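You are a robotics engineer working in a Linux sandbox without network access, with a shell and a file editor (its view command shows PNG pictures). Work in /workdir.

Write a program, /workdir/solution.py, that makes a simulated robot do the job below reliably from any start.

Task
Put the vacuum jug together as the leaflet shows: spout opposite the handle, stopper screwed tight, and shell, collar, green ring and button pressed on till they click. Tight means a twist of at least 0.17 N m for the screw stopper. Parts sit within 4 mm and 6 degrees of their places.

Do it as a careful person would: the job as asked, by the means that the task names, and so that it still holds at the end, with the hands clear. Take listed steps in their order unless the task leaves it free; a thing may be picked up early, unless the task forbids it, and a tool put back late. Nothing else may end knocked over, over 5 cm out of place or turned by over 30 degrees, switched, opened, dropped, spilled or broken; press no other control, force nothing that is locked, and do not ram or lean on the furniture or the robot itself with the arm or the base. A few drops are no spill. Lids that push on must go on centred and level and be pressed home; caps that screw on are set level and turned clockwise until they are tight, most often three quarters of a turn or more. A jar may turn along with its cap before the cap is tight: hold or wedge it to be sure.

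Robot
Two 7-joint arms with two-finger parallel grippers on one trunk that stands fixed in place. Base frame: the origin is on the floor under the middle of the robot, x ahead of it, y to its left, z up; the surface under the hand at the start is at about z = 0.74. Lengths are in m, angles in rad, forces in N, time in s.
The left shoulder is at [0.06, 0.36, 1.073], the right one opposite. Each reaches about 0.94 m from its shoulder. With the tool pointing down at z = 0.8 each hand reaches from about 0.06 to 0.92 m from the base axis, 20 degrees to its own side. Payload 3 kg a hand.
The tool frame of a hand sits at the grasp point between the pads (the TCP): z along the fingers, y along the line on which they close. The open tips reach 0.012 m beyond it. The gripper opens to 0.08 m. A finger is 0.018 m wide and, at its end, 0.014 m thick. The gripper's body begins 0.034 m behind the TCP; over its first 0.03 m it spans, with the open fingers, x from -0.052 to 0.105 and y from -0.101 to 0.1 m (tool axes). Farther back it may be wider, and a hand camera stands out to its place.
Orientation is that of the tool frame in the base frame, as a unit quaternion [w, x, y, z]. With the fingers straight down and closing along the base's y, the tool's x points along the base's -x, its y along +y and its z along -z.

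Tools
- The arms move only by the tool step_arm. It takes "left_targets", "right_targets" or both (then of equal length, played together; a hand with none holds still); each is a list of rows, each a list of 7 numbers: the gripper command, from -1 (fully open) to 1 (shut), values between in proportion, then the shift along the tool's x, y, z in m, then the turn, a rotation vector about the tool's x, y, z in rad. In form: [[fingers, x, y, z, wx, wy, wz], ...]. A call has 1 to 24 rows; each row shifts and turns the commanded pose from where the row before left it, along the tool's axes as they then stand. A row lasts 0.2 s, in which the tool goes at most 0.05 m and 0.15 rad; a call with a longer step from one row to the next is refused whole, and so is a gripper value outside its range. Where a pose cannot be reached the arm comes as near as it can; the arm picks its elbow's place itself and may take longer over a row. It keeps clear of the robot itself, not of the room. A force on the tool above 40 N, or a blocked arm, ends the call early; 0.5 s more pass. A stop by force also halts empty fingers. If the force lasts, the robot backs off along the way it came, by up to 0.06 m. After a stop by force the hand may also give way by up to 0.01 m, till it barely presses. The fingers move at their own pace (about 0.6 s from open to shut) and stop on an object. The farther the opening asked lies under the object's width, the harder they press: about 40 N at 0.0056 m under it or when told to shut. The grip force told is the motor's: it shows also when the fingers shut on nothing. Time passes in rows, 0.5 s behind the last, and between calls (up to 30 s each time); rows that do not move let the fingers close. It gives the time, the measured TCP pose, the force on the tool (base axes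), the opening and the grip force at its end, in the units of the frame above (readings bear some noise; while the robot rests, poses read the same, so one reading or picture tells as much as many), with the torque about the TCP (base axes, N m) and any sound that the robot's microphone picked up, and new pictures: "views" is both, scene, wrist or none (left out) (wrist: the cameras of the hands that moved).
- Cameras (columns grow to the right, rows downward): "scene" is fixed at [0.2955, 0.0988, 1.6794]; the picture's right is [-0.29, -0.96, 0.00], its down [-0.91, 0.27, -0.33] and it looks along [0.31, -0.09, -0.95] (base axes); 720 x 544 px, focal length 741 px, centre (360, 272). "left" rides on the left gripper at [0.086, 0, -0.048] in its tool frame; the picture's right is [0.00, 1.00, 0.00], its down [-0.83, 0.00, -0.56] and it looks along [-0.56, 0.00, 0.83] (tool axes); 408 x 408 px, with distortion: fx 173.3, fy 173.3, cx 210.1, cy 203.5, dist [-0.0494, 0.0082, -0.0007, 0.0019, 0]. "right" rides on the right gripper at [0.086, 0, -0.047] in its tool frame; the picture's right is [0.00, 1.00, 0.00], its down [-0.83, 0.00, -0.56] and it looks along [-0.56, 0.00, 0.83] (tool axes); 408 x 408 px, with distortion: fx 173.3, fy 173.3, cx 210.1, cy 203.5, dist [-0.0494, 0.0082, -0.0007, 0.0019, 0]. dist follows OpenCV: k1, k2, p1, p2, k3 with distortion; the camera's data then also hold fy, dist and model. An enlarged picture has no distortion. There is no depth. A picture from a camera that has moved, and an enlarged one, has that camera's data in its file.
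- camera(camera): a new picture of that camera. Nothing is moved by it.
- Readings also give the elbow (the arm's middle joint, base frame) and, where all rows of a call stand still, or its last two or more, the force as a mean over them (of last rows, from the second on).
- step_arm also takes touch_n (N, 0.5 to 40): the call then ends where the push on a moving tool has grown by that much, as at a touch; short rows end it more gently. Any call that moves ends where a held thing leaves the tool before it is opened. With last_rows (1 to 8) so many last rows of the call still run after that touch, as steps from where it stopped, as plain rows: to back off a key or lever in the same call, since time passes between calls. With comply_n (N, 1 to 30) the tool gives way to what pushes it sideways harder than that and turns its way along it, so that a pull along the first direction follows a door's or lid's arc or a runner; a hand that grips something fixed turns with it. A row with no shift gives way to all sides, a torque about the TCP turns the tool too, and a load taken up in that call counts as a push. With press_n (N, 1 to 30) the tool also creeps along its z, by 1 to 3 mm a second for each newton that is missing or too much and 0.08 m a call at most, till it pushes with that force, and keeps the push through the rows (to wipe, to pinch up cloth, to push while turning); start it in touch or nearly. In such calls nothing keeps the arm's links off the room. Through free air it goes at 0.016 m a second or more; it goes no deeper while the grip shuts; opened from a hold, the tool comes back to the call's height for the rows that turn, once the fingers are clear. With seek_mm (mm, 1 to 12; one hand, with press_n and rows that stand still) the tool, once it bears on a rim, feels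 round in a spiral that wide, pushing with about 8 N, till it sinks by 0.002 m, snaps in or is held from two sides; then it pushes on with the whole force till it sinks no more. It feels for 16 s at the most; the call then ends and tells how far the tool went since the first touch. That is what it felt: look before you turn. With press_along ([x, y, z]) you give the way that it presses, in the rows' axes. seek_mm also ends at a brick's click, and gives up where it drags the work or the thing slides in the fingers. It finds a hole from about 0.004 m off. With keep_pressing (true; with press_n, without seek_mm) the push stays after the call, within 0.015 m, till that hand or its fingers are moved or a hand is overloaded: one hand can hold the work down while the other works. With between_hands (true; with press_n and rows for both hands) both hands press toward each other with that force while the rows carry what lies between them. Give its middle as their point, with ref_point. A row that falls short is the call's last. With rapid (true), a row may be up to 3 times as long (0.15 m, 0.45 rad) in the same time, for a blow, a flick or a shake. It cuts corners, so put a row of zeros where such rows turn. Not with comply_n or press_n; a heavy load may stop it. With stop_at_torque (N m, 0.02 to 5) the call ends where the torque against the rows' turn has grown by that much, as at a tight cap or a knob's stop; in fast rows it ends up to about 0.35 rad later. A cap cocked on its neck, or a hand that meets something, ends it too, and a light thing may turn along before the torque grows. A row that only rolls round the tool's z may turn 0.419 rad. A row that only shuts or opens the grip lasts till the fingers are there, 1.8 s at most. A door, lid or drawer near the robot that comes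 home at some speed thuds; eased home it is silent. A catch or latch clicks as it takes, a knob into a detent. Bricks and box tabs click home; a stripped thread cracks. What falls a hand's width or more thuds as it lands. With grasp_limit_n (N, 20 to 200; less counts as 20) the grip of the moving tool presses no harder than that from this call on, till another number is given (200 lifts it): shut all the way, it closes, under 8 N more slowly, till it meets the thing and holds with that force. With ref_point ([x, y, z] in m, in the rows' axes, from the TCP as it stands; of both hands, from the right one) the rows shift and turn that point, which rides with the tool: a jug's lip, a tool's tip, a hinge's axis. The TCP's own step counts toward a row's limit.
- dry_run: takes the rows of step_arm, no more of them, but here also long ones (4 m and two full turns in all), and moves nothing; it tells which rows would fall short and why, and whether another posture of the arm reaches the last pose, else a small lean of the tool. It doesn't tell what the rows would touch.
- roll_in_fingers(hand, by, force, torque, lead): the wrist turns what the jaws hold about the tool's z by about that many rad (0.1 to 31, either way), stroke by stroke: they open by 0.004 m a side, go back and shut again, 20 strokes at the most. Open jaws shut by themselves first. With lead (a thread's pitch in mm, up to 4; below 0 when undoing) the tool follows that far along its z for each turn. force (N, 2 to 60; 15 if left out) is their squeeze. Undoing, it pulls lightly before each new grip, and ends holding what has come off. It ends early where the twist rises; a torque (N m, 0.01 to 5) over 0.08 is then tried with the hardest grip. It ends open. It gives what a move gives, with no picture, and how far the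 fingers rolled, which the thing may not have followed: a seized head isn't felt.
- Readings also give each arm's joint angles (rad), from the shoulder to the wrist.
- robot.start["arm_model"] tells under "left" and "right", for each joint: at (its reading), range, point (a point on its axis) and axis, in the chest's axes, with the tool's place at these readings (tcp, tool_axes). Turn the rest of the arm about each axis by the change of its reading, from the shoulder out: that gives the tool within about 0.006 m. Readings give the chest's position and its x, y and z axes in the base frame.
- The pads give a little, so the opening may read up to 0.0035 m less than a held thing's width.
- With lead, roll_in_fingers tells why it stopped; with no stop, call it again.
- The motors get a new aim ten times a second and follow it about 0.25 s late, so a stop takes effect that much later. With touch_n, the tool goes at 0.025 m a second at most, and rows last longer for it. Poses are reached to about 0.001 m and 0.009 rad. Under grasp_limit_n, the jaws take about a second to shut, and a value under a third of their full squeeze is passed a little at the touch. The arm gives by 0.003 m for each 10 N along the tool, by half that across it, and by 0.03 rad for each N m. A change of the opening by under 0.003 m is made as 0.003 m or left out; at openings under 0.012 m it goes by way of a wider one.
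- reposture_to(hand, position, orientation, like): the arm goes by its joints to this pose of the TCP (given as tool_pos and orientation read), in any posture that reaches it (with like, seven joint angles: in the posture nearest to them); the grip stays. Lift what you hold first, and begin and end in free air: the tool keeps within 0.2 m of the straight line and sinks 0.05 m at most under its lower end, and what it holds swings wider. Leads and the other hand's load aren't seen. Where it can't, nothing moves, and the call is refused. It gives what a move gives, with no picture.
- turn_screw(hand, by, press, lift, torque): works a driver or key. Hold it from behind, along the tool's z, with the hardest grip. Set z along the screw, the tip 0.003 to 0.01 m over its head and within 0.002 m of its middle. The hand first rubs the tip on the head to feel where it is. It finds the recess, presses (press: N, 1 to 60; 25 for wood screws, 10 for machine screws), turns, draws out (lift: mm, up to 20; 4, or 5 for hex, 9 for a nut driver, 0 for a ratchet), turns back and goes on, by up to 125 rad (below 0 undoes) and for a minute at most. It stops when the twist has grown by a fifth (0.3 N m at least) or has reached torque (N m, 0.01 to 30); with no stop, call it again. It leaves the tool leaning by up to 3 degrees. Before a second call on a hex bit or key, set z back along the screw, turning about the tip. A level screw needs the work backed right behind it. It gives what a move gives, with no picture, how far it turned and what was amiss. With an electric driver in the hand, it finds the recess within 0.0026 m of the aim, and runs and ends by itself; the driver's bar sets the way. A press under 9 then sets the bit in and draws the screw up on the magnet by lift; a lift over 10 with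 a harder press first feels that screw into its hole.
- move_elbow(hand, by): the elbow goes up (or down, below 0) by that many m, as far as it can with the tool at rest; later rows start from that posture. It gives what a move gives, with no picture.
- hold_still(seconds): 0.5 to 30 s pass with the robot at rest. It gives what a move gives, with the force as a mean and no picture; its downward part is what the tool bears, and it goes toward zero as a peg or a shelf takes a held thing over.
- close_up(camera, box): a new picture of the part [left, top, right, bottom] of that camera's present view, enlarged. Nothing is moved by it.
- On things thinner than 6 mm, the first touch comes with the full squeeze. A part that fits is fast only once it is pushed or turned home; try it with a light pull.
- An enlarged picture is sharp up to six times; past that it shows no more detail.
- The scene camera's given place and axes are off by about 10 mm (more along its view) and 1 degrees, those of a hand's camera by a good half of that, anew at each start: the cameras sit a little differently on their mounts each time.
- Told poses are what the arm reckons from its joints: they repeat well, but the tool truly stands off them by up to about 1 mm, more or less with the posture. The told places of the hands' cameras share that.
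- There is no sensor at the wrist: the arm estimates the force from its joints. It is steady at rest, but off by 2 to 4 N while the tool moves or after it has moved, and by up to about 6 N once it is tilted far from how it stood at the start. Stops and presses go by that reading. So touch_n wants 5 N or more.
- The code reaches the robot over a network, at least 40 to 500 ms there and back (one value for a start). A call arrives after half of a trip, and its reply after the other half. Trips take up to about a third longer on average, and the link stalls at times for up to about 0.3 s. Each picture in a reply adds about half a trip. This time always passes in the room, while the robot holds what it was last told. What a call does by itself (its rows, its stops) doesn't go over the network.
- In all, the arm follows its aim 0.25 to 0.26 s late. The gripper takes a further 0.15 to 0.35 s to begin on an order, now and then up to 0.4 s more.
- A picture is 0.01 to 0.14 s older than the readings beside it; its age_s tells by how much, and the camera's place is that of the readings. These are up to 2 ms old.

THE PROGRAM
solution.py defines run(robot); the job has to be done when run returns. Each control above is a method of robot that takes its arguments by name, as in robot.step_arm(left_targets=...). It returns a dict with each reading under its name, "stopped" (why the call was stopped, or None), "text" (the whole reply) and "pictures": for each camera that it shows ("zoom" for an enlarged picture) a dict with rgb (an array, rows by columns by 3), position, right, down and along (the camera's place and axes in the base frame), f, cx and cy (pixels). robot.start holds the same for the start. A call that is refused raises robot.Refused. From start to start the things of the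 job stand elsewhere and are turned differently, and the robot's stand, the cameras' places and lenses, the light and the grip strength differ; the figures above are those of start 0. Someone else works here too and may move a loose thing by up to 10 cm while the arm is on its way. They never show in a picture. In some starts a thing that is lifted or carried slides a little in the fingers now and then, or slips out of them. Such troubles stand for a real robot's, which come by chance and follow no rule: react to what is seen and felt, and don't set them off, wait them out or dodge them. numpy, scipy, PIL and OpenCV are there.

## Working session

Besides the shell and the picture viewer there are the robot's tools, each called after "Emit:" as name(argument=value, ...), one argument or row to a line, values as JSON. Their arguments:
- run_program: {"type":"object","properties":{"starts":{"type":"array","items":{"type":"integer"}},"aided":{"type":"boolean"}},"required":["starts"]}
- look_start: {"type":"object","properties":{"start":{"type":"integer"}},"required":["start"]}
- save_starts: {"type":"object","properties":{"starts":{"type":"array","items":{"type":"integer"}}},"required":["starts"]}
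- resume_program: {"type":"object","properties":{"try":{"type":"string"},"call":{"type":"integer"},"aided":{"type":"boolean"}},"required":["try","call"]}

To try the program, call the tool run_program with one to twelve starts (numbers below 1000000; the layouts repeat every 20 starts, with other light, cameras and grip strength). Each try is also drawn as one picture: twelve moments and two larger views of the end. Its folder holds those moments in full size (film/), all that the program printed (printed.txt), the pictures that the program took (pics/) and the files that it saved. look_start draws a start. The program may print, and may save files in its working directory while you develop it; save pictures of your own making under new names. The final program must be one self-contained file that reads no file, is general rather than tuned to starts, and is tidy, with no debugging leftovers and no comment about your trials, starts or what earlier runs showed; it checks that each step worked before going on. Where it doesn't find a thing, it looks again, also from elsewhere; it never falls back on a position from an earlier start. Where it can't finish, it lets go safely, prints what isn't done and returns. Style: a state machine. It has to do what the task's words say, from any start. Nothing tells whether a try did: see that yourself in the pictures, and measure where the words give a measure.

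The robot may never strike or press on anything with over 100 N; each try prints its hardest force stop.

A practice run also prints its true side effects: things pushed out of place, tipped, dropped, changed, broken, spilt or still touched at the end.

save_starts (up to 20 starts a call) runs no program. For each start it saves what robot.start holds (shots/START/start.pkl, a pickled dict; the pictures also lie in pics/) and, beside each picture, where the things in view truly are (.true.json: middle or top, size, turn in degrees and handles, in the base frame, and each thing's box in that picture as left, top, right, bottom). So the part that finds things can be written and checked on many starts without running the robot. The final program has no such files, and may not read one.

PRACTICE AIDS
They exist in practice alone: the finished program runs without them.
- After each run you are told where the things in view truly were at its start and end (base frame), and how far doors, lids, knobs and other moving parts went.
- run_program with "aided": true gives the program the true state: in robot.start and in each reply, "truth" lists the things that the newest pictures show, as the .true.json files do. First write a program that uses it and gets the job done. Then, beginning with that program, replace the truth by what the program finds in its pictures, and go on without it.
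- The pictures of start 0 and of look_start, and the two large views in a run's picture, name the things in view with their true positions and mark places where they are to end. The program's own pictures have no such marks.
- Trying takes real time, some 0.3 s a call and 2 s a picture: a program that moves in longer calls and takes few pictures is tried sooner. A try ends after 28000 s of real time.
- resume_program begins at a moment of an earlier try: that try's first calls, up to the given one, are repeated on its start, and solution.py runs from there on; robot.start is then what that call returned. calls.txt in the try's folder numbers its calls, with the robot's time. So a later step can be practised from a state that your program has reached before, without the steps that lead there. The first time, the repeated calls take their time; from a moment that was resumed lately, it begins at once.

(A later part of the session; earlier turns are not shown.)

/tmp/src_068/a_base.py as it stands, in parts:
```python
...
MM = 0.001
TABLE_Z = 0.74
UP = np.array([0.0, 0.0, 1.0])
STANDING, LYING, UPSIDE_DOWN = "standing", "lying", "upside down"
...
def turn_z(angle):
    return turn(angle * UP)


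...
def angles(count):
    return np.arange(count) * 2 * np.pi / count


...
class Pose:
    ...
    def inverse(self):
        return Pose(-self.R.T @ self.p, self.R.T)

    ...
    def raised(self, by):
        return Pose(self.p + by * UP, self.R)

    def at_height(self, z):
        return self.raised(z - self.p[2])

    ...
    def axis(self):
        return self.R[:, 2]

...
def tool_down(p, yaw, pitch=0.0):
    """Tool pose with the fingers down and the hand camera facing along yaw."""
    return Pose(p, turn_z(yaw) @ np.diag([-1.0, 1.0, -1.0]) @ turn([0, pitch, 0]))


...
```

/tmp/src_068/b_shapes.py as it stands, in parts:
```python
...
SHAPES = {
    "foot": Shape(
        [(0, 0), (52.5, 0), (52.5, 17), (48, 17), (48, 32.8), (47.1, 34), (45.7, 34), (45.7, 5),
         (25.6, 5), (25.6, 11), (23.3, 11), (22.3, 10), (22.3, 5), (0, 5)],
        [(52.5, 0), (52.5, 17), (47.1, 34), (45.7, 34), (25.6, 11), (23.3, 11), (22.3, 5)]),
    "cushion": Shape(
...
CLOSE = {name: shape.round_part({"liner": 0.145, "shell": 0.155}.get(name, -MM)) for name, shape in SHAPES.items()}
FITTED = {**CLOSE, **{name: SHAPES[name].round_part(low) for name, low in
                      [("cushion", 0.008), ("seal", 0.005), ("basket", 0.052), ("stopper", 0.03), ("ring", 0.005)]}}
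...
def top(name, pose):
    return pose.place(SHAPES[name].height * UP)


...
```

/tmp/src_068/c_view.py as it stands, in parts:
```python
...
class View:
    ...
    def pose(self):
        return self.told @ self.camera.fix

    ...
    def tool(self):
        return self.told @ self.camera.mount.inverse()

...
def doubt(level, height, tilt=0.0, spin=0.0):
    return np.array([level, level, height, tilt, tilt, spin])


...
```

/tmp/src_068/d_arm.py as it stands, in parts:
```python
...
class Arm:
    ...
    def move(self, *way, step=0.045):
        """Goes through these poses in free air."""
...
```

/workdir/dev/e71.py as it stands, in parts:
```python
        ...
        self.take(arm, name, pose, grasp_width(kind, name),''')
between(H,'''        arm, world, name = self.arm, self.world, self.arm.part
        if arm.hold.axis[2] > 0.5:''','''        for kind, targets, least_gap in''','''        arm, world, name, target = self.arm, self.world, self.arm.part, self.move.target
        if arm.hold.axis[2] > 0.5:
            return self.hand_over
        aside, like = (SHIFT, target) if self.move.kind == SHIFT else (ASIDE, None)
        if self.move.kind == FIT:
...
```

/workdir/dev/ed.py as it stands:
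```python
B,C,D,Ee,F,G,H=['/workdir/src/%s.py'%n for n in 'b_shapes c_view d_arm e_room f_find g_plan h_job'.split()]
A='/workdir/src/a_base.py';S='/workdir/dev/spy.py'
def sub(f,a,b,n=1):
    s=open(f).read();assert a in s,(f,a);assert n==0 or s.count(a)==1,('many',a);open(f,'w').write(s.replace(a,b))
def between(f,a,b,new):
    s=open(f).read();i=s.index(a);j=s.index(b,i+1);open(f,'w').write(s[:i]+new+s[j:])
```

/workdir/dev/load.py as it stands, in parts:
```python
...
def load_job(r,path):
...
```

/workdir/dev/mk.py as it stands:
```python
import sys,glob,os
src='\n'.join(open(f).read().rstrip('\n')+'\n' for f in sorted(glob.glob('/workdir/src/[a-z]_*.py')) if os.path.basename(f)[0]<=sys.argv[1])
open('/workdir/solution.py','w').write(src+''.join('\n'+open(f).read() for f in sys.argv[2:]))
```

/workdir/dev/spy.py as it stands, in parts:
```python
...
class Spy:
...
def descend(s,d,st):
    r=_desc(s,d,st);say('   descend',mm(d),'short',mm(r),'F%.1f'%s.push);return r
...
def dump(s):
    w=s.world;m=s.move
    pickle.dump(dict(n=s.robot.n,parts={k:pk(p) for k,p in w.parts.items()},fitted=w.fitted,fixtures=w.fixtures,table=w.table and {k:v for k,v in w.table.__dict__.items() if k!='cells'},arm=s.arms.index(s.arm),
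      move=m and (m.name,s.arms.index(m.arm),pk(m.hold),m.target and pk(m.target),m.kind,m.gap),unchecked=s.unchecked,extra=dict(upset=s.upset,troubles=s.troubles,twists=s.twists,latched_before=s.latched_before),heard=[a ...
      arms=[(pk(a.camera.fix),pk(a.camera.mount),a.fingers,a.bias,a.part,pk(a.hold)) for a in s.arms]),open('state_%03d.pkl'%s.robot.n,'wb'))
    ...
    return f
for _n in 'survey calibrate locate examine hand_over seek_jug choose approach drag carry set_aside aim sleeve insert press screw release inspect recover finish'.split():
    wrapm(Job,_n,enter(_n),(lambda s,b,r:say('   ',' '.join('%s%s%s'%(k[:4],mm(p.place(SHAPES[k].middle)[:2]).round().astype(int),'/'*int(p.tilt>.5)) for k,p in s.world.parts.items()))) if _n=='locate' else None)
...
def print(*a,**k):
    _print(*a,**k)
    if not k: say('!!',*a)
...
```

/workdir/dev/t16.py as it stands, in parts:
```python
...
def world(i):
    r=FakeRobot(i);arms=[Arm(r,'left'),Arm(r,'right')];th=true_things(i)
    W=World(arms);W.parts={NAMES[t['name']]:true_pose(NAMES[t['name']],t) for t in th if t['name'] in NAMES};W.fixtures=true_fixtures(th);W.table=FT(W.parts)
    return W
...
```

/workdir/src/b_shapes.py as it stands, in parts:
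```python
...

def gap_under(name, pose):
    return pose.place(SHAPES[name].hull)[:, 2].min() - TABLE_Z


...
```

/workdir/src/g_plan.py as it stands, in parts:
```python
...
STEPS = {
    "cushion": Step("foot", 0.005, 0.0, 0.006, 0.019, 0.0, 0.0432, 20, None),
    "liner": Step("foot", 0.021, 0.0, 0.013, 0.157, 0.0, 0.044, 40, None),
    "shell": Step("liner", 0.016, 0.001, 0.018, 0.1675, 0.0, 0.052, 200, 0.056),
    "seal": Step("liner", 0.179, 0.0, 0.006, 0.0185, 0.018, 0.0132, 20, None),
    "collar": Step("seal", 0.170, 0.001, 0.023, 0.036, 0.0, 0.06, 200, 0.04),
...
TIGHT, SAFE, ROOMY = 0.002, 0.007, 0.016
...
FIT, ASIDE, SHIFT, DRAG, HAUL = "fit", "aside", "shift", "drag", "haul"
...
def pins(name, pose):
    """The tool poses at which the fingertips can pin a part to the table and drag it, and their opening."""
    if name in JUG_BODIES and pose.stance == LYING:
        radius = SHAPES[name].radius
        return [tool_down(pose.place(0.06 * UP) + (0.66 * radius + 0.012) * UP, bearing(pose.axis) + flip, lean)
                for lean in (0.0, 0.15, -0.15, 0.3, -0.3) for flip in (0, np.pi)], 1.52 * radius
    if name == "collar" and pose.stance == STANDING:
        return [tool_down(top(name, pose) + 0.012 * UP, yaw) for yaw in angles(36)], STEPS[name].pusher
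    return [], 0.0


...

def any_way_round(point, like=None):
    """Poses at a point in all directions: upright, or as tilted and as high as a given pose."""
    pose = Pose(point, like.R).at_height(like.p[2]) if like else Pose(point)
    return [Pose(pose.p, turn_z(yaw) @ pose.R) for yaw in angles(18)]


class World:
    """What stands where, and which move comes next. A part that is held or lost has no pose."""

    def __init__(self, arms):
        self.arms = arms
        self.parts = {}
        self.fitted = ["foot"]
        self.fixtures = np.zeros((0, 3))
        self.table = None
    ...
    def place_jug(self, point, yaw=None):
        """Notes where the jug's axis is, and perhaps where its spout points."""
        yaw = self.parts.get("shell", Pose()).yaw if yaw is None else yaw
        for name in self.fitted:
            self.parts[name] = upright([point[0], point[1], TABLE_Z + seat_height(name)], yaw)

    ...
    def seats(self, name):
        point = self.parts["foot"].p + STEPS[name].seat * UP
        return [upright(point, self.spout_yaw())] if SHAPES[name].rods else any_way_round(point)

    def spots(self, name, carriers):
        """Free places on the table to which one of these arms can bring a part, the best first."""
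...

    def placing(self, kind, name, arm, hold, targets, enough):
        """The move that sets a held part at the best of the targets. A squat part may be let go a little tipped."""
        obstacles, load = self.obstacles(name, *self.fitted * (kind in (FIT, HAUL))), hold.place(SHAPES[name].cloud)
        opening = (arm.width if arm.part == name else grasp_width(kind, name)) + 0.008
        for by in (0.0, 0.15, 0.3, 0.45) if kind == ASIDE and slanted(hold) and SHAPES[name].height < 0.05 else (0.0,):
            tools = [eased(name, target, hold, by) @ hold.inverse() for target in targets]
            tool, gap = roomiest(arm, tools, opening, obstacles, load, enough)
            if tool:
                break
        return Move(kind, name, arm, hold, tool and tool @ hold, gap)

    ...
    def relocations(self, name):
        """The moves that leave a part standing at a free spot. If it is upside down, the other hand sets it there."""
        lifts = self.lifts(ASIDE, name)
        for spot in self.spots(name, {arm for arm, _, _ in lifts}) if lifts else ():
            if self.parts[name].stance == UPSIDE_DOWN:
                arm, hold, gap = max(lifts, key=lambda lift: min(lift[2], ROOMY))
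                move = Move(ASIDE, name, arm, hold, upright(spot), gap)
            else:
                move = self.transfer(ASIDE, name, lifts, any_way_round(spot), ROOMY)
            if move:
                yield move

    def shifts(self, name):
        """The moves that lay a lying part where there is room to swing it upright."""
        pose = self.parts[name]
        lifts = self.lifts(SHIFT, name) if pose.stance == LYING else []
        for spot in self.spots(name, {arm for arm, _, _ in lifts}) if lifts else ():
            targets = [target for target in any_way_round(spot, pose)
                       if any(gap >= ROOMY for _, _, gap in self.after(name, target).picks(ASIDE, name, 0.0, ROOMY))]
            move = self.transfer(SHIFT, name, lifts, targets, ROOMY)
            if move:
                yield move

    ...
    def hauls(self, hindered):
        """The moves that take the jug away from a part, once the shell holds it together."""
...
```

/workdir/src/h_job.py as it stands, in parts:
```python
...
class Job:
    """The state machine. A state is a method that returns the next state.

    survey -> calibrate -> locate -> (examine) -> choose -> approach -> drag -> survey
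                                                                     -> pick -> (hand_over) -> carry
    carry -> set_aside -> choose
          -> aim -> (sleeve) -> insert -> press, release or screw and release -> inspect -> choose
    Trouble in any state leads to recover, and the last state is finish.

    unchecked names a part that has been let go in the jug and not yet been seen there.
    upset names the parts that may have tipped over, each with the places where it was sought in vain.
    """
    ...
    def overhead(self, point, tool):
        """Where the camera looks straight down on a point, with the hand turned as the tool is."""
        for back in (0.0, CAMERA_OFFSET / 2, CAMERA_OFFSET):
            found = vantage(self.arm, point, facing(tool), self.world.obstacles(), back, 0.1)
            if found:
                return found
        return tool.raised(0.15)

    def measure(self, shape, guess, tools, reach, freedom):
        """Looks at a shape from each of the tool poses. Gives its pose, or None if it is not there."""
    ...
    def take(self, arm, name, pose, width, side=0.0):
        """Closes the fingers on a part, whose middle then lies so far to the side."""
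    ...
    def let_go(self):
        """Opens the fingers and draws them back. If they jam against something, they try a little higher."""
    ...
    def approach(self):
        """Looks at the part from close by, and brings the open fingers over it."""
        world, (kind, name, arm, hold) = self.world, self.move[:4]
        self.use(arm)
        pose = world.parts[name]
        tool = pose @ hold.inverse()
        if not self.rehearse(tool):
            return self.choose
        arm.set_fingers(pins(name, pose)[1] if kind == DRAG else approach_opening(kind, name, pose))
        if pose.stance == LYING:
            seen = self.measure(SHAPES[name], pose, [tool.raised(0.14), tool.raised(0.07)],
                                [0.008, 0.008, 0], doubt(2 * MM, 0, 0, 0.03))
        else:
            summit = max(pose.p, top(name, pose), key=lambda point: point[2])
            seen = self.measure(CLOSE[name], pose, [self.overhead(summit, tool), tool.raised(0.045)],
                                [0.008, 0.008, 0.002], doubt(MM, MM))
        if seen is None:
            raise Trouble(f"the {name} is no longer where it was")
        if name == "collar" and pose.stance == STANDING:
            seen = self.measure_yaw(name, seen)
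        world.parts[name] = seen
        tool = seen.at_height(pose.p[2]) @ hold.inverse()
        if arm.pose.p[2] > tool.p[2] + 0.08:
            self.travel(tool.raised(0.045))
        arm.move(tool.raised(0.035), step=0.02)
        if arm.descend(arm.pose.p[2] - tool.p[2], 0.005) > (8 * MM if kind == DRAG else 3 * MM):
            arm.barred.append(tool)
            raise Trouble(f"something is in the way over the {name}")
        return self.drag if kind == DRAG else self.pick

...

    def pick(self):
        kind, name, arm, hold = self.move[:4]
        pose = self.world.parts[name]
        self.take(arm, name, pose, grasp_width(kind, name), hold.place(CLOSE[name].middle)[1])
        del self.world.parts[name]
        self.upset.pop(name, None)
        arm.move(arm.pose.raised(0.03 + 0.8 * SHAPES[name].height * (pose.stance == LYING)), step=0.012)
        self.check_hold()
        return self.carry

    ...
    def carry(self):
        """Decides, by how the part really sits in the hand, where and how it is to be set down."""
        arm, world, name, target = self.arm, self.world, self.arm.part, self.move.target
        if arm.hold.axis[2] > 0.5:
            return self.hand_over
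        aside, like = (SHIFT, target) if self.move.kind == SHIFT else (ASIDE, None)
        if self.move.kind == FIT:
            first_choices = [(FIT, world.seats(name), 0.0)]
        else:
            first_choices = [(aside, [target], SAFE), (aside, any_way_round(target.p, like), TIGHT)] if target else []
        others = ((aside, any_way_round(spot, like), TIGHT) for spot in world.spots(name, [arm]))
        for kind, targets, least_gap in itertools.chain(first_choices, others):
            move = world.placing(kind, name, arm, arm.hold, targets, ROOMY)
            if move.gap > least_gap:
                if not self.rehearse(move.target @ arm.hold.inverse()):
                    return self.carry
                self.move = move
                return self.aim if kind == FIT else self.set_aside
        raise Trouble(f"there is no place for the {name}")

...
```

```bash
cd /workdir/dev && cat > e73.py <<'E'
from ed import *
between(G,'''    if name == "collar" and pose.stance == STANDING:
        return [tool_down(top''','''    return [], 0.0''','''    if name == "collar" and pose.stance != LYING:
        return [tool_down(summit(name, pose) + 0.012 * UP, yaw) for yaw in angles(36)], STEPS[name].pusher
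''')
sub(B,'''def gap_under(''','''def summit(name, pose):
    """The higher end of a part's axis."""
    return max(pose.p, top(name, pose), key=lambda point: point[2])


def gap_under(''')
sub(H,'''            summit = max(pose.p, top(name, pose), key=lambda point: point[2])
            seen = self.measure(CLOSE[name], pose, [self.overhead(summit, tool), tool.raised(0.045)],
                                [0.008, 0.008, 0.002], doubt(MM, MM))
''','''            seen = self.measure((FITTED if kind == HAUL else CLOSE)[name], pose,
                                [self.overhead(summit(name, pose), tool), tool.raised(0.045)],
                                [0.008, 0.008, 0.002], doubt(MM, MM))
''')
sub(H,'return self.drag if kind == DRAG else self.pick','return {DRAG: self.drag, HAUL: self.haul}.get(kind, self.pick)')
sub(H,'''    def pick(self):''','''    def haul(self):
        """Carries the whole jug a little way, just over the table."""
        _, name, arm, _, target, _ = self.move
        self.take(arm, name, self.world.parts[name], STEPS[name].width)
        arm.part, lifted = None, arm.pose.raised(0.01)
        arm.move(lifted, (target @ arm.hold.inverse()).at_height(lifted.p[2]), step=0.008)
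        arm.descend(0.015, 1.5 * MM)
        self.world.place_jug(target.p)
        self.let_go()
        return self.survey

    def pick(self):''')
sub(H,'approach -> drag -> survey','approach -> drag or haul -> survey')
sub(S,'approach drag carry','approach drag haul carry')
E
python3 e73.py && cat > x32.py <<'E'

def run(robot):
    r=Spy(robot)
    j=load_job(r,'/workdir/runs/068_start140/state_363.pkl')
    j.troubles=1
    state=j.choose
    j.survey,real=state,j.survey
    def first():
        del j.survey
        return j.choose
    j.survey=first
    try: j.run()
    finally: pickle.dump(_joints,open('joints.pkl','wb'));pickle.dump(_views,open('views.pkl','wb'))
E
cd .. && python3 dev/mk.py h dev/spy.py dev/load.py dev/x32.py && tail -30 dev/x31.py | head -5
```

```text
def tip(j,r,name,lean,h):
    w=j.world
    for _ in range(3):
        w.margin=SAFE;j.move=next(w.relocations(name))
```

Emit:
resume_program(
  try="068_start140",
  call=363,
)

```text
start 140: the program ran to its end; ended at 1025 s after 252 calls; force stops 0; side effects: none; picture: runs/074_start140/film.png
truly, at the start (base frame, m): jug foot middle [0.626, 0.016, 0.757], turned -93.0 degrees; liner cushion middle [0.533, -0.083, 0.748], turned -13.0 degrees; mirrored flask liner middle [0.714, 0.221, 0.822], turned -39.0 degrees; neck seal middle [0.466, 0.048, 0.747], turned 33.0 degrees; tea leaf basket middle [0.677, -0.076, 0.781], turned 84.0 degrees; steel jug shell middle [0.553, 0.23, 0.781], turned -96.0 degrees; spout collar middle [0.57, -0.178, 0.763], turned -103.0 degrees; screw stopper middle [0.376, 0.086, 0.762], turned 160.0 degrees; marker ring middle [0.474, -0.192, 0.745], turned 4.0 degrees; pouring button middle [0.619, -0.075, 0.751], turned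 175.0 degrees; oval serving board middle [0.668, -0.51, 0.832], turned -90.0 degrees; oval serving board middle [0.726, -0.51, 0.832], turned -90.0 degrees; jug leaflet middle [0.847, -0.083, 0.873], turned -94.0 degrees; oval serving board middle [0.784, -0.51, 0.832], turned -90.0 degrees; board holder middle [0.754, -0.51, 0.777], turned -90.0 degrees; oval serving board middle [0.842, -0.51, 0.832], turned -90.0 degrees
truly, at the end (base frame, m): jug foot middle [0.625, 0.016, 0.757], turned -136.0 degrees; steel jug shell middle [0.641, 0.035, 0.84], turned -129.0 degrees; spout collar middle [0.619, 0.009, 0.934], turned -129.0 degrees; screw stopper middle [0.625, 0.016, 0.96], turned 137.0 degrees; marker ring middle [0.625, 0.016, 0.98], turned 23.0 degrees; pouring button middle [0.625, 0.016, 0.984], turned -178.0 degrees; oval serving board middle [0.668, -0.51, 0.832], turned -90.0 degrees
The jug is put together.
```

```bash
cd /workdir && sed -n 1,60p runs/074_start140/log.txt | cut -c1-180; cat dev/x31.py; cat dev/xl2.py dev/xl3.py
```

```text
choose c3 t635
approach c3 t635 basket right shift[ 0.62 -0.19] gap 12 lean 1.75
   measure basket [-0.1  0.4  0. ] z13.6 tilt 1.459 q 0.72 0.71 0.73 0.71 0.77 v1
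   descend 35.5 short 0.3 F-0.1
   hold [-2.5 -1.4  6.7] [ -2.5 419.2  -6.4] w6.9 q 0.56 v2
carry c14 t655
set_aside c15 t655 basket right shift[ 0.62 -0.19] gap 30 lean 1.34
   hold [ 3.4 -0.2 -1.2] [-10.3   1.3 -18.7] w6.9 q 0.54 v3
      # 19 touch z20.5 F-0.5 w6.9
      # 20 touch z20.5 F-0.3 w6.9
   descend 20.3 short 6.0 F-0.3
   letgo calls 2 w14.9 of 8.0
choose c22 t669
examine c22 t669
   stance basket tilt 1.46 q 0.73 [ 586.8 -209.2  758.2] yaw -147 v6
choose c28 t677
approach c28 t677 basket right aside[ 0.62 -0.19] gap 19 lean 0.95
   measure basket [-0.8 -0.6 -0. ] z13.6 tilt 1.459 q 0.80 0.81 0.74 0.82 0.81 v8
   descend 34.8 short 0.4 F0.0
   hold [-0.5 -0.2  0.5] [-1.1  3.1 -1.4] w6.8 q 0.91 v9
carry c38 t694
set_aside c39 t694 basket right aside[ 0.62 -0.19] gap 30 lean 0.94
   hold [ 0.5  0.1 -0.2] [-4.7  2.9 -3. ] w6.8 q 0.96 v10
      # 44 touch z71.8 F0.8 w6.8
      # 45 touch z71.8 F1.8 w6.8
   descend 19.9 short 8.1 F1.8
   letgo calls 2 w25.9 of 8.0
choose c47 t711
examine c47 t711
   stance basket tilt 0.00 q 0.88 [ 622.6 -187.9  781.5] yaw 0 v13
choose c56 t727
approach c56 t727 basket right fits gap 30 lean 0.00
   measure basket [-0.  -0.   0.3] z0.3 tilt 0.000 q 0.96 0.96 0.82 0.96 0.77 v15
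   descend 35.2 short -0.2 F-1.0
   hold [ 0.  -0.1  0.4] [-4.1  0.1 -0. ] w7.2 q 0.81 v16
carry c66 t742
aim c67 t742 basket right fits gap 30 lean 0.00
   measure collar [ 0.1  0.1 -0.9] z169.1 tilt 0.000 q 0.72 0.72 0.67 0.72 0.66 v18
insert c71 t750
   hold [0.  0.  0.1] [ 0.5  1.1 -0. ] w7.2 q 0.90 v19
   lined [ 0.1 -0.2  0.5] [-5.4  4.2]
   descend 76.0 short -0.0 F2.0
release c76 t765
   letgo calls 2 w15.1 of 8.0
inspect c78 t768
   measure basket [ 0.8  0.3 -2.8] z143.2 tilt 0.001 q 0.58 0.58 0.66 0.59 0.74 v21
choose c82 t772
approach c82 t772 stopper left fits gap 30 lean 0.00
   measure stopper [0.7 1.  0.1] z0.1 tilt 0.000 q 0.92 0.92 0.79 0.92 0.75 v23
   descend 34.8 short 0.5 F1.1
   hold [-0.   0.1  0.2] [ 1.7 -0.2 -0. ] w50.7 q 0.80 v24
carry c95 t796
aim c96 t796 stopper left fits gap 30 lean 0.00
   measure collar [-1.6  0.1 -0.8] z169.2 tilt 0.000 q 0.75 0.75 0.62 0.72 0.71 v26
insert c101 t804
   hold [-0.  -0.   0.1] [-0.7  2.1 -0. ] w50.7 q 0.80 v27
   hold [-0. -0.  0.] [-0.3 -0.2 -0. ] w50.7 q 0.81 v28
   lined [-0.1  0.3 -0.1] [ 0.7 -0.4]
      # 106 touch z238.8 F0.4 w50.7
   descend 27.5 short 3.0 F5.9

def tip(j,r,name,lean,h):
    w=j.world
    for _ in range(3):
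        w.margin=SAFE;j.move=next(w.relocations(name))
        try: j.approach();j.pick();break
        except Trouble as e: print(e);until(j,j.recover);settle_all(j)
    arm=j.arm;obs=w.obstacles();best=None;tree=cKDTree(obs[:,:2])
    for x in np.arange(.3,.62,.04):
        for y in np.arange(-.5,.3,.04):
            spot=np.array([x,y,TABLE_Z]);free=min(tree.query(spot[:2]+[0,-arm.sign*.03])[0],w.table.margin(spot))
            hi=tool_down(spot+.36*UP,-arm.sign*np.pi/2);tool=Pose(spot+h*UP,turn([-arm.sign*lean,0,0])@hi.R)
            if y*arm.sign<.15 and arm.reaches(hi) and (best is None or free>best[0]) and all(clearance(arm,tool.raised(z),.08,obs)>.02 for z in (0,.05,.1)): best=free,hi,tool
    _,hi,tool=best
    j.travel(hi);arm.move(Pose(hi.p,tool.R));arm.move(tool)
    arm.part=None;arm.grip(.08);arm.move(Pose(hi.p,tool.R));arm.move(hi);arm.raise_elbow();j.park(arm)
    r.hold_still(seconds=3);t=truth(r,name);print('tipped',name,r.n,lean,h,tool.p,t and {k:t[k] for k in('centre','yaw','tilt')})
    refind(j,r,name);put_right(j,r,name)
def run(robot):
    r=Spy(robot);j=Job(r);w=j.world
    try:
        until(j,j.survey);dump(j)
        for f,*a in ((tip,'liner',1.25,.12),(tip,'stopper',1.45,.1),(tip,'collar',1.45,.1),(tip,'cushion',1.5,.1),(tip,'ring',1.5,.1)):
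            try: f(j,r,*a)
            except Exception as e: print('failed',a,repr(e));j.troubles=0;until(j,j.recover)
        j.troubles=0;j.run()
    finally: pickle.dump(_views,open('views.pkl','wb'));pickle.dump(_joints,open('joints.pkl','wb'))
LONG={'foot':'jug foot','cushion':'liner cushion','liner':'mirrored flask liner','seal':'neck seal','basket':'tea leaf basket','shell':'steel jug shell','collar':'spout collar','stopper':'screw stopper','ring':'marker ring','button':'pouring button'}
def truth(r,name):
    o=r.camera(camera='scene');T=o['truth'];T=T['things'] if isinstance(T,dict) and 'things' in T else T
    if isinstance(T,dict): T=[t for v in T.values() for t in (v['things'] if isinstance(v,dict) else v)]
    return next((t for t in T if t['name']==LONG[name]),None)
def drop(j,r,name,spot,lean,h):
    w=j.world
    j.move=w.transfer(ASIDE,name,[l for l in next(filter(None,([l for l in w.picks(name,x,ROOMY) if l[0] is j.arms[1]] for x in LEANS)),[])],any_way_round(np.r_[spot,TABLE_Z]),ROOMY)
    j.approach();j.pick();arm=j.arm
    b=np.pi/2;hi=tool_down(np.r_[spot,TABLE_Z+.36],b);tool=Pose(np.r_[spot,TABLE_Z+h],turn([lean,0,0])@hi.R)
    j.travel(hi);arm.play(arm.rows([Pose(hi.p,tool.R),tool],.045)[:24]);arm.play([arm.row()]*2)
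    arm.part=None;arm.grip(.08);arm.play(arm.rows([Pose(hi.p,arm.pose.R),hi],.045)[:24]);arm.raise_elbow();j.park(arm)
    r.hold_still(seconds=3);t=truth(r,name);print(name,r.n,lean,h,spot,t and {k:t[k] for k in('centre','yaw','tilt','foot_top_z')})
    if t: w.parts[name]=upright(np.r_[t['centre'][:2],TABLE_Z])

MOST_TIME=9000
def until(j,state,stop=('choose','finish')):
    while state and state.__name__ not in stop:
        try: state=state()
        except (Trouble,j.robot.Refused) as t: print(state.__name__,t);j.troubles+=1;state=j.recover
        if j.troubles>3: j.troubles=0;raise SystemError('too many')
def settle_all(j):
    while j.doubtful: until(j,j.examine)
def put_right(j,r,name):
    w=j.world
    for _ in range(4):
        if w.parts[name].tilt<.05: break
        w.margin=SAFE;j.move=next(w.relocations(name),None)
        if not j.move: w.margin=TIGHT;j.move=next(w.relocations(name),None)
        if not j.move: print('no move',name);break
        until(j,j.approach);settle_all(j);t=truth(r,name);print('truth',name,t and (t['centre'],t['yaw'],t['tilt']))
def refind(j,r,name):
    w=j.world;keep={k:p for k,p in w.parts.items() if k!=name and p.tilt>.5 and k!='shell'}
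    j.upset[name]=[];j.move=None
    until(j,j.survey)
    for k,p in keep.items(): w.parts[k]=p;j.upset.pop(k,None)
    settle_all(j);dump(j);print('dumped',r.n,name,w.parts[name].tilt)
def cycle(j,r,name,spot,lean,h):
    j.world.margin=SAFE;drop(j,r,name,spot,lean,h);refind(j,r,name);put_right(j,r,name)
_m=Job.measure
def pretend(name):
    def measure(s,sh,g,*a):
        if g.tilt<3: return _m(s,sh,g,*a)
        p=_m(s,sh,upright(g.p).at_height(TABLE_Z),*a);return p and Pose(p.at_height(g.p[2]).p,g.R)
    Job.measure=measure
def goto_inverted(j,r,name):
    w=j.world;pretend(name)
    try:
        for _ in range(3):
            t=truth(r,name)
            if t is None: j.park(j.arms[0]);j.park(j.arms[1]);t=truth(r,name)
            w.margin=SAFE;w.parts[name]=resting(name,np.array(t['centre']),0,np.pi);j.move=next(w.relocations(name))
            try: j.approach();return
            except Trouble as e: print(e);j.park(j.arm)
    finally: Job.measure=_m
def invert(j,r,name,grasp):
    w=j.world;old=STEPS[name];c=Job.measure_hold
    goto_inverted(j,r,name)
    STEPS[name]=old._replace(grasp=grasp);Job.measure_hold=lambda s:True
    try: until(j,j.pick)
    finally: STEPS[name]=old;Job.measure_hold=c
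    t=truth(r,name);print('inverted',name,t and (t['centre'],t['yaw'],t['tilt']))
    j.upset[name]=[];settle_all(j);dump(j);print('dumped',r.n,name,w.parts[name].tilt);put_right(j,r,name)
```

```bash
cd /workdir/dev && cat > e74.py <<'E'
from ed import *
between(H,'''        arm, world, name, target = self.arm, self.world, self.arm.part, self.move.target
        if arm.hold.axis[2] > 0.5:''','''            move = world.placing(kind, name''','''        arm, world, name = self.arm, self.world, self.arm.part
        if arm.hold.axis[2] > 0.5:
            return self.hand_over
        for kind, targets, least_gap in world.destinations(self.move, arm):
''')
sub(G,'''    def placing(self''','''    def destinations(self, move, arm):
        """Where a held part may be set down, the planned place first: the kind of move, targets and least gap."""
        planned = move.kind != FIT and move.target is not None
        if move.kind == FIT:
            yield FIT, self.seats(move.name), 0.0
        if planned:
            yield move.kind, [move.target], SAFE
        for spot in itertools.chain([move.target.p] if planned else [], self.spots(move.name, [arm])):
            yield ASIDE, any_way_round(Pose(spot).at_height(TABLE_Z)), TIGHT
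            if move.kind == SHIFT:
                yield SHIFT, any_way_round(Pose(spot, move.target.R).at_height(move.target.p[2])), TIGHT

    def placing(self''')
between(G,'def any_way_round','class World','''def any_way_round(pose):
    return [Pose(pose.p, turn_z(yaw) @ pose.R) for yaw in angles(18)]


''')
sub(G,'if SHAPES[name].rods else any_way_round(point)','if SHAPES[name].rods else any_way_round(Pose(point))')
sub(G,'lifts, any_way_round(spot), ROOMY)','lifts, any_way_round(Pose(spot)), ROOMY)')
sub(G,'in any_way_round(spot, pose)\n','in any_way_round(Pose(spot, pose.R).at_height(pose.p[2]))\n')
E
python3 e74.py && sed -i 's/any_way_round(np.r_\[spot,TABLE_Z\])/any_way_round(Pose(np.r_[spot,TABLE_Z]))/' xl2.py && cat > x33.py <<'E'

MOST_TIME=3000
_next=World.next_move;_done=set()
def next_move(s):
    k=s.fitted[-1]
    if k in('seal','basket','ring') and k not in _done:
        _done.add(k);s.margin=SAFE
        for n in s.to_do:
            m=next(s.hauls(n),None)
            if m: return m
        print('no haul',k)
    return _next(s)
World.next_move=next_move
E
cd .. && python3 dev/mk.py h dev/spy.py dev/x33.py
```

```text
(no output)
```

Emit:
run_program(
  starts=[149,157],
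  aided=true,
)

```text
start 149: the program ran to its end; ended at 1127 s after 764 calls; force stops 0; side effects: none; picture: runs/075_start149/film.png
truly, at the start (base frame, m): jug foot middle [0.518, 0.146, 0.757], turned -81.0 degrees; liner cushion middle [0.669, -0.085, 0.748], turned -76.0 degrees; mirrored flask liner middle [0.649, 0.263, 0.822], turned -174.0 degrees; neck seal middle [0.455, -0.115, 0.747], turned 0.0 degrees; tea leaf basket middle [0.564, 0.042, 0.781], turned 38.0 degrees; steel jug shell middle [0.5, 0.321, 0.781], turned 175.0 degrees; spout collar middle [0.474, -0.232, 0.763], turned 158.0 degrees; screw stopper middle [0.492, 0.016, 0.762], turned -95.0 degrees; marker ring middle [0.401, 0.104, 0.745], turned -117.0 degrees; pouring button middle [0.381, -0.1, 0.751], turned 138.0 degrees; jug leaflet middle [0.883, 0.066, 0.873], turned -85.0 degrees; oval serving board middle [0.668, -0.41, 0.832], turned -90.0 degrees; oval serving board middle [0.726, -0.41, 0.832], turned -90.0 degrees; oval serving board middle [0.784, -0.41, 0.832], turned -90.0 degrees; oval serving board middle [0.842, -0.41, 0.832], turned -90.0 degrees; board holder middle [0.754, -0.41, 0.777], turned -90.0 degrees
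truly, at the end (base frame, m): jug foot middle [0.52, 0.321, 0.757], turned -101.0 degrees; steel jug shell middle [0.533, 0.342, 0.84], turned -121.0 degrees; spout collar middle [0.514, 0.313, 0.934], turned -122.0 degrees; screw stopper middle [0.52, 0.321, 0.96], turned -100.0 degrees; marker ring middle [0.52, 0.321, 0.98], turned -97.0 degrees; pouring button middle [0.52, 0.321, 0.984], turned 72.0 degrees
approach: the shell is no longer where it was
aim: the button has left the fingers
The jug is put together.
calls 764 MB 318

start 157: the program ran to its end; ended at 836 s after 442 calls; force stops 0; side effects: none; picture: runs/075_start157/film.png
truly, at the start (base frame, m): jug foot middle [0.667, 0.153, 0.757], turned -67.0 degrees; liner cushion middle [0.552, 0.068, 0.748], turned -24.0 degrees; mirrored flask liner middle [0.673, 0.306, 0.822], turned -51.0 degrees; neck seal middle [0.657, -0.129, 0.747], turned -110.0 degrees; tea leaf basket middle [0.45, -0.174, 0.781], turned -83.0 degrees; steel jug shell middle [0.495, 0.261, 0.781], turned 170.0 degrees; spout collar middle [0.558, -0.064, 0.763], turned 61.0 degrees; screw stopper middle [0.409, 0.003, 0.762], turned 4.0 degrees; marker ring middle [0.558, -0.242, 0.745], turned 44.0 degrees; pouring button middle [0.378, 0.134, 0.751], turned -122.0 degrees; oval serving board middle [0.668, -0.41, 0.832], turned -90.0 degrees; oval serving board middle [0.726, -0.41, 0.832], turned -90.0 degrees; oval serving board middle [0.784, -0.41, 0.832], turned -90.0 degrees; oval serving board middle [0.842, -0.41, 0.832], turned -90.0 degrees; board holder middle [0.754, -0.41, 0.777], turned -90.0 degrees; jug leaflet middle [0.888, 0.031, 0.873], turned -100.0 degrees
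truly, at the end (base frame, m): jug foot middle [0.668, 0.153, 0.757], turned -66.0 degrees; neck seal middle [0.669, 0.153, 0.926], turned 30.0 degrees; tea leaf basket middle [0.565, -0.047, 0.782], turned 94.0 degrees; steel jug shell middle [0.648, 0.167, 0.84], turned -34.0 degrees; spout collar middle [0.677, 0.147, 0.934], turned -34.0 degrees; screw stopper middle [0.409, 0.003, 0.762], turned 4.0 degrees; marker ring middle [0.558, -0.242, 0.745], turned 44.0 degrees; pouring button middle [0.378, 0.134, 0.751], turned -122.0 degrees; jug leaflet middle [0.888, 0.031, 0.873], turned -100.0 degrees; oval serving board middle [0.668, -0.41, 0.832], turned -90.0 degrees; oval serving board middle [0.726, -0.41, 0.832], turned -90.0 degrees
approach: the shell is no longer where it was
aim: the basket has left the fingers
set_aside: the right arm did not get where it was sent
examine: the right arm did not get where it was sent
recover: the right arm did not get where it was sent
recover: the right arm did not get where it was sent
recover: the right arm did not get where it was sent
recover: the right arm did not get where it was sent
recover: the right arm did not get where it was sent
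recover: the right arm did not get where it was sent
recover: the right arm did not get where it was sent
recover: the right arm did not get where it was sent
recover: the right arm did not get where it was sent
recover: the right arm did not get where it was sent
recover: the right arm did not get where it was sent
recover: the right arm did not get where it was sent
recover: the right arm did not get where it was sent
finish: the right arm did not get where it was sent
Not done: the basket is not fitted.
Not done: the stopper is not fitted.
Not done: the ring is not fitted.
Not done: the button is not fitted.
calls 442 MB 313
```

```bash
cd /workdir && grep -n -A14 "haul" runs/075_start149/log.txt | cut -c1-170 | head -90; echo ======; grep -n -A3 "approach.*haul" runs/075_start157/log.txt | cut -c1-170; awk '/^aim.*basket/{f=1} f' runs/075_start157/log.txt | head -60 | cut -c1-330
```

```text
110:approach c253 t371 shell left haul[0.53 0.25] gap 30 lean 0.00
111-   measure shell None q 0.37 0.31 0.60 0.15 0.18 v88
112-!! approach: the shell is no longer where it was
113-recover c259 t383
114-survey c262 t388
115-   UNWIND left [0.49 0.23 1.23] [ 0.27 -0.37  0.02  2.06 -0.02  1.41  0.7 ]
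116-   UNWIND left [0.44 0.6  1.23] [-0.56 -0.35  0.01  2.03 -0.    1.46 -0.05]
117-locate c288 t426
118-    foot[519 147] cush[519 147] line[519 147] shel[519 147] seal[519 147] ring[400 104] butt[ 380 -100] coll[ 484 -236] stop[491  16] bask[564  42]
119-choose c288 t426
120-approach c288 t426 collar right fits gap 30 lean 0.00
121-   measure collar [ 0.7  0.3 -0.9] z-0.9 tilt 0.000 q 0.59 0.61 0.62 0.58 0.70 v98
122-   yaw collar 158.2 d-3.8 q 0.58 v99
123-   descend 35.1 short -0.2 F0.4
124-   hold [-0.   0.2 -0.3] [-3.9  7.2 -2.6] w59.7 q 0.73 0.55 v100
--
162:approach c367 t528 collar left haul[0.54 0.25] gap 30 lean 0.00
163-   measure collar [-0.4  0.6 -0.8] z169.2 tilt 0.000 q 0.77 0.77 0.77 0.77 0.76 v124
164-   yaw collar -101.9 d-0.0 q 0.83 v125
165-   descend 35.3 short -0.1 F1.7
166:haul c377 t545
167-      # 380 touch z205.7 F-4.5 w59.7
168-      # 381 touch z205.7 F-5.2 w59.7
169-   descend 15.0 short 5.0 F-5.2
170-   letgo calls 2 w66.7 of 60.0
171-survey c383 t557
172-locate c403 t585
173-    foot[539 245] cush[539 245] line[539 245] shel[539 245] seal[539 245] coll[539 245] bask[539 245] ring[401 104] butt[ 380 -100] stop[491  16]
174-choose c403 t585
175-approach c403 t585 stopper left fits gap 30 lean 0.00
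176-   measure stopper [ 0.7  1.2 -0.1] z-0.1 tilt 0.000 q 0.86 0.86 0.62 0.87 0.77 v135
177-   descend 34.4 short 0.2 F0.9
178-   hold [-0.   0.3  0.2] [ 0.8 -2.5 -0. ] w51.2 q 0.82 v136
179-carry c417 t616
180-aim c418 t616 stopper left fits gap 30 lean 0.00
--
218:approach c525 t756 stopper left haul[0.62 0.31] gap 30 lean 0.00
219-   measure stopper [ 0.1 -0.1  0.2] z198.2 tilt 0.000 q 0.43 0.43 0.60 0.73 0.53 v156
220-   descend 35.1 short -0.2 F1.2
221:haul c532 t764
222-      # 535 touch z232.0 F-5.5 w50.8
223-      # 536 touch z231.9 F-5.0 w50.8
224-   descend 15.0 short 5.1 F-5.0
225-   letgo calls 2 w57.8 of 51.2
226-survey c538 t776
227-   UNWIND left [0.49 0.23 1.23] [ 0.26 -0.37  0.04  2.06 -0.02  1.42  0.7 ]
228-   UNWIND left [0.44 0.6  1.23] [-0.53 -0.34 -0.02  2.03  0.    1.46 -0.04]
229-locate c564 t814
230-    foot[618 306] cush[618 306] line[618 306] shel[618 306] seal[618 306] coll[618 306] bask[618 306] stop[618 306] ring[618 306] butt[ 380 -100]
231-choose c564 t814
232-approach c564 t814 button left fits gap 30 lean 0.00
233-   measure button [0.6 0.7 0.4] z0.4 tilt 0.000 q 0.96 0.96 0.66 0.96 0.85 v166
234-   descend 34.9 short 0.3 F1.8
235-   hold [-0.   0.3 -0. ] [ -0.7 -20.4  -0. ] w26.7 q 0.51 v167
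--
248:approach c610 t902 stopper left haul[0.52 0.32] gap 30 lean 0.00
249-   measure stopper [-0.2  0.9  0.5] z198.5 tilt 0.000 q 0.62 0.62 0.59 0.74 0.53 v180
250-   descend 35.2 short 0.0 F1.5
251:haul c617 t912
252-      # 620 touch z232.1 F-5.7 w50.8
253-      # 621 touch z232.1 F-5.7 w50.8
254-   descend 15.0 short 5.6 F-5.7
255-   letgo calls 2 w57.8 of 51.2
256-survey c623 t924
257-locate c643 t952
258-    foot[520 322] cush[520 322] line[520 322] shel[520 322] seal[520 322] coll[520 322] bask[520 322] stop[520 322] ring[520 322] butt[607 190]
259-choose c643 t952
260-examine c643 t952
261-   stance button tilt 1.00 q 0.83 [610.6 190.3 752.8] yaw 165 v191
262-choose c655 t982
263-approach c655 t982 button left shift[0.62 0.17] gap 22 lean 1.20
264-   measure button [-0.3  0.  -0. ] z6.9 tilt 1.000 q 0.73 0.73 0.56 0.74 0.64 v193
265-   descend 34.8 short -0.6 F0.7
======
109:approach c240 t448 shell left haul[0.72 0.24] gap 30 lean 0.00
110-   measure shell None q 0.40 0.31 0.54 0.14 0.28 v81
111-!! approach: the shell is no longer where it was
112-recover c246 t459
aim c338 t636 basket left fits gap 30 lean 0.01
      # 339 ['heard: thud', 'stopped in row 11 (left hand): the held thing left the tool'] z325.4 F1.1 w0.0
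!! aim: the basket has left the fingers
recover c339 t641
      # 340 ['heard: thud'] z325.4 F0.6 w0.0
survey c341 t644
   UNWIND left [0.49 0.23 1.23] [ 0.28 -0.37  0.01  2.07  0.01  1.4  -0.12]
locate c365 t690
    foot[669 154] cush[669 154] line[669 154] shel[669 154] seal[669 154] coll[669 154] ring[ 557 -243] butt[377 134] stop[408   2] bask[544 -72]/
choose c365 t690
examine c365 t690
   stance basket tilt 1.46 q 0.85 [546.4 -73.1 758.2] yaw -135 v116
choose c372 t720
approach c372 t720 basket right aside[ 0.56 -0.05] gap 21 lean 0.95
   measure basket [-0.1 -0.1  0. ] z13.6 tilt 1.459 q 0.80 0.80 0.57 0.78 0.72 v118
   descend 35.4 short -0.2 F0.2
   hold [ 2.2 -1.  -1.1] [-8.7 34.5 -6.3] w7.1 q 0.68 v119
carry c383 t741
set_aside c384 t741 basket right aside[ 0.56 -0.05] gap 30 lean 0.92
!! set_aside: the right arm did not get where it was sent
recover c388 t756
carry c389 t757
set_aside c390 t757 basket right aside[ 0.56 -0.05] gap 30 lean 0.92
   hold [-2.5  1.1  3.3] [15.5 24.3  7.6] w7.1 q 0.99 v120
   hold [-1.7  0.   1.9] [-2.8 16.  -1.8] w7.1 q 0.90 v121
      # 396 touch z73.3 F1.1 w7.1
      # 397 touch z73.3 F1.1 w7.1
   descend 20.0 short 5.3 F1.1
   letgo calls 2 w26.4 of 8.0
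choose c399 t775
examine c399 t775
!! examine: the right arm did not get where it was sent
recover c400 t777
!! recover: the right arm did not get where it was sent
recover c403 t782
!! recover: the right arm did not get where it was sent
recover c406 t786
!! recover: the right arm did not get where it was sent
recover c409 t790
!! recover: the right arm did not get where it was sent
recover c412 t795
!! recover: the right arm did not get where it was sent
recover c415 t799
!! recover: the right arm did not get where it was sent
recover c418 t803
!! recover: the right arm did not get where it was sent
recover c421 t807
!! recover: the right arm did not get where it was sent
recover c424 t811
!! recover: the right arm did not get where it was sent
recover c427 t815
!! recover: the right arm did not get where it was sent
recover c430 t819
!! recover: the right arm did not get where it was sent
recover c433 t823
!! recover: the right arm did not get where it was sent
recover c436 t827
!! recover: the right arm did not get where it was sent
recover c439 t831
finish c441 t834
```

```bash
cd /workdir; ls; ls runs | tail -20; wc -l src/*; cat src/a_base.py
```

```text
dev
log.txt
pics
runs
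shots
solution.py
src
src_old
start0
v
066_start118
067_start126
067_start137
067_start139
068_start140
068_start141
068_start142
068_start143
068_start144
068_start145
068_start146
068_start147
069_start142
070_start142
071_start142
072_start142
073_start142
074_start140
075_start149
075_start157
   125 src/a_base.py
   178 src/b_shapes.py
   242 src/c_view.py
   216 src/d_arm.py
   102 src/e_room.py
   184 src/f_find.py
   326 src/g_plan.py
   711 src/h_job.py
  2084 total
"""Assembles the vacuum jug.

The parts are found with the hand cameras by matching their known shapes. A state
machine then takes them through the leaflet's steps and checks each one.
Lengths are in m and angles in rad, save for the outlines of the parts (mm).
"""
import copy
import itertools
from collections import Counter, namedtuple

import cv2
import numpy as np
from scipy.optimize import least_squares
from scipy.spatial import cKDTree
from scipy.spatial.transform import Rotation

MM = 0.001
TABLE_Z = 0.74
UP = np.array([0.0, 0.0, 1.0])
STANDING, LYING, UPSIDE_DOWN = "standing", "lying", "upside down"


class Trouble(Exception):
    """A step cannot go on as it was planned."""


# ---------------------------------------------------------------- geometry

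def turn(vector):
    return Rotation.from_rotvec(vector).as_matrix()


def turn_z(angle):
    return turn(angle * UP)


def turn_of(matrix):
    return Rotation.from_matrix(matrix).as_rotvec()


def unit(vector):
    return vector / np.maximum(np.linalg.norm(vector, axis=-1, keepdims=True), 1e-12)


def wrap(angle):
    return (angle + np.pi) % (2 * np.pi) - np.pi


def bearing(vector):
    return float(np.arctan2(vector[1], vector[0]))


def heading(angle):
    return np.array([np.cos(angle), np.sin(angle), 0.0])


def angles(count):
    return np.arange(count) * 2 * np.pi / count


def turn_between(a, b):
    """The least turn that takes direction a to direction b."""
    normal = np.cross(a, b)
    return turn(unit(normal) * np.arctan2(np.linalg.norm(normal), a @ b))


def apart(a, b):
    """Distance of two points as seen from above."""
    return float(np.hypot(a[0] - b[0], a[1] - b[1]))


class Pose:
    def __init__(self, p=(0, 0, 0), R=np.eye(3)):
        self.p = np.array(p, float)
        self.R = np.array(R, float)

    def __matmul__(self, other):
        return Pose(self.p + self.R @ other.p, self.R @ other.R)

    def inverse(self):
        return Pose(-self.R.T @ self.p, self.R.T)

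    def place(self, points):
        return np.asarray(points) @ self.R.T + self.p

    def local(self, points):
        return (np.asarray(points) - self.p) @ self.R

    def raised(self, by):
        return Pose(self.p + by * UP, self.R)

    def at_height(self, z):
        return self.raised(z - self.p[2])

    def turned(self, by):
        return Pose(self.p, self.R @ turn_z(by))

    @property
    def axis(self):
        return self.R[:, 2]

    @property
    def yaw(self):
        return bearing(self.R[:, 0])

    @property
    def tilt(self):
        return float(np.arccos(np.clip(self.axis[2], -1, 1)))

    @property
    def stance(self):
        return STANDING if self.tilt < 0.6 else LYING if self.tilt < 2.6 else UPSIDE_DOWN


def upright(p, yaw=0.0):
    return Pose(p, turn_z(yaw))


def tool_down(p, yaw, pitch=0.0):
    """Tool pose with the fingers down and the hand camera facing along yaw."""
    return Pose(p, turn_z(yaw) @ np.diag([-1.0, 1.0, -1.0]) @ turn([0, pitch, 0]))


def facing(tool):
    return bearing(tool.R[:, 1]) - np.pi / 2
```

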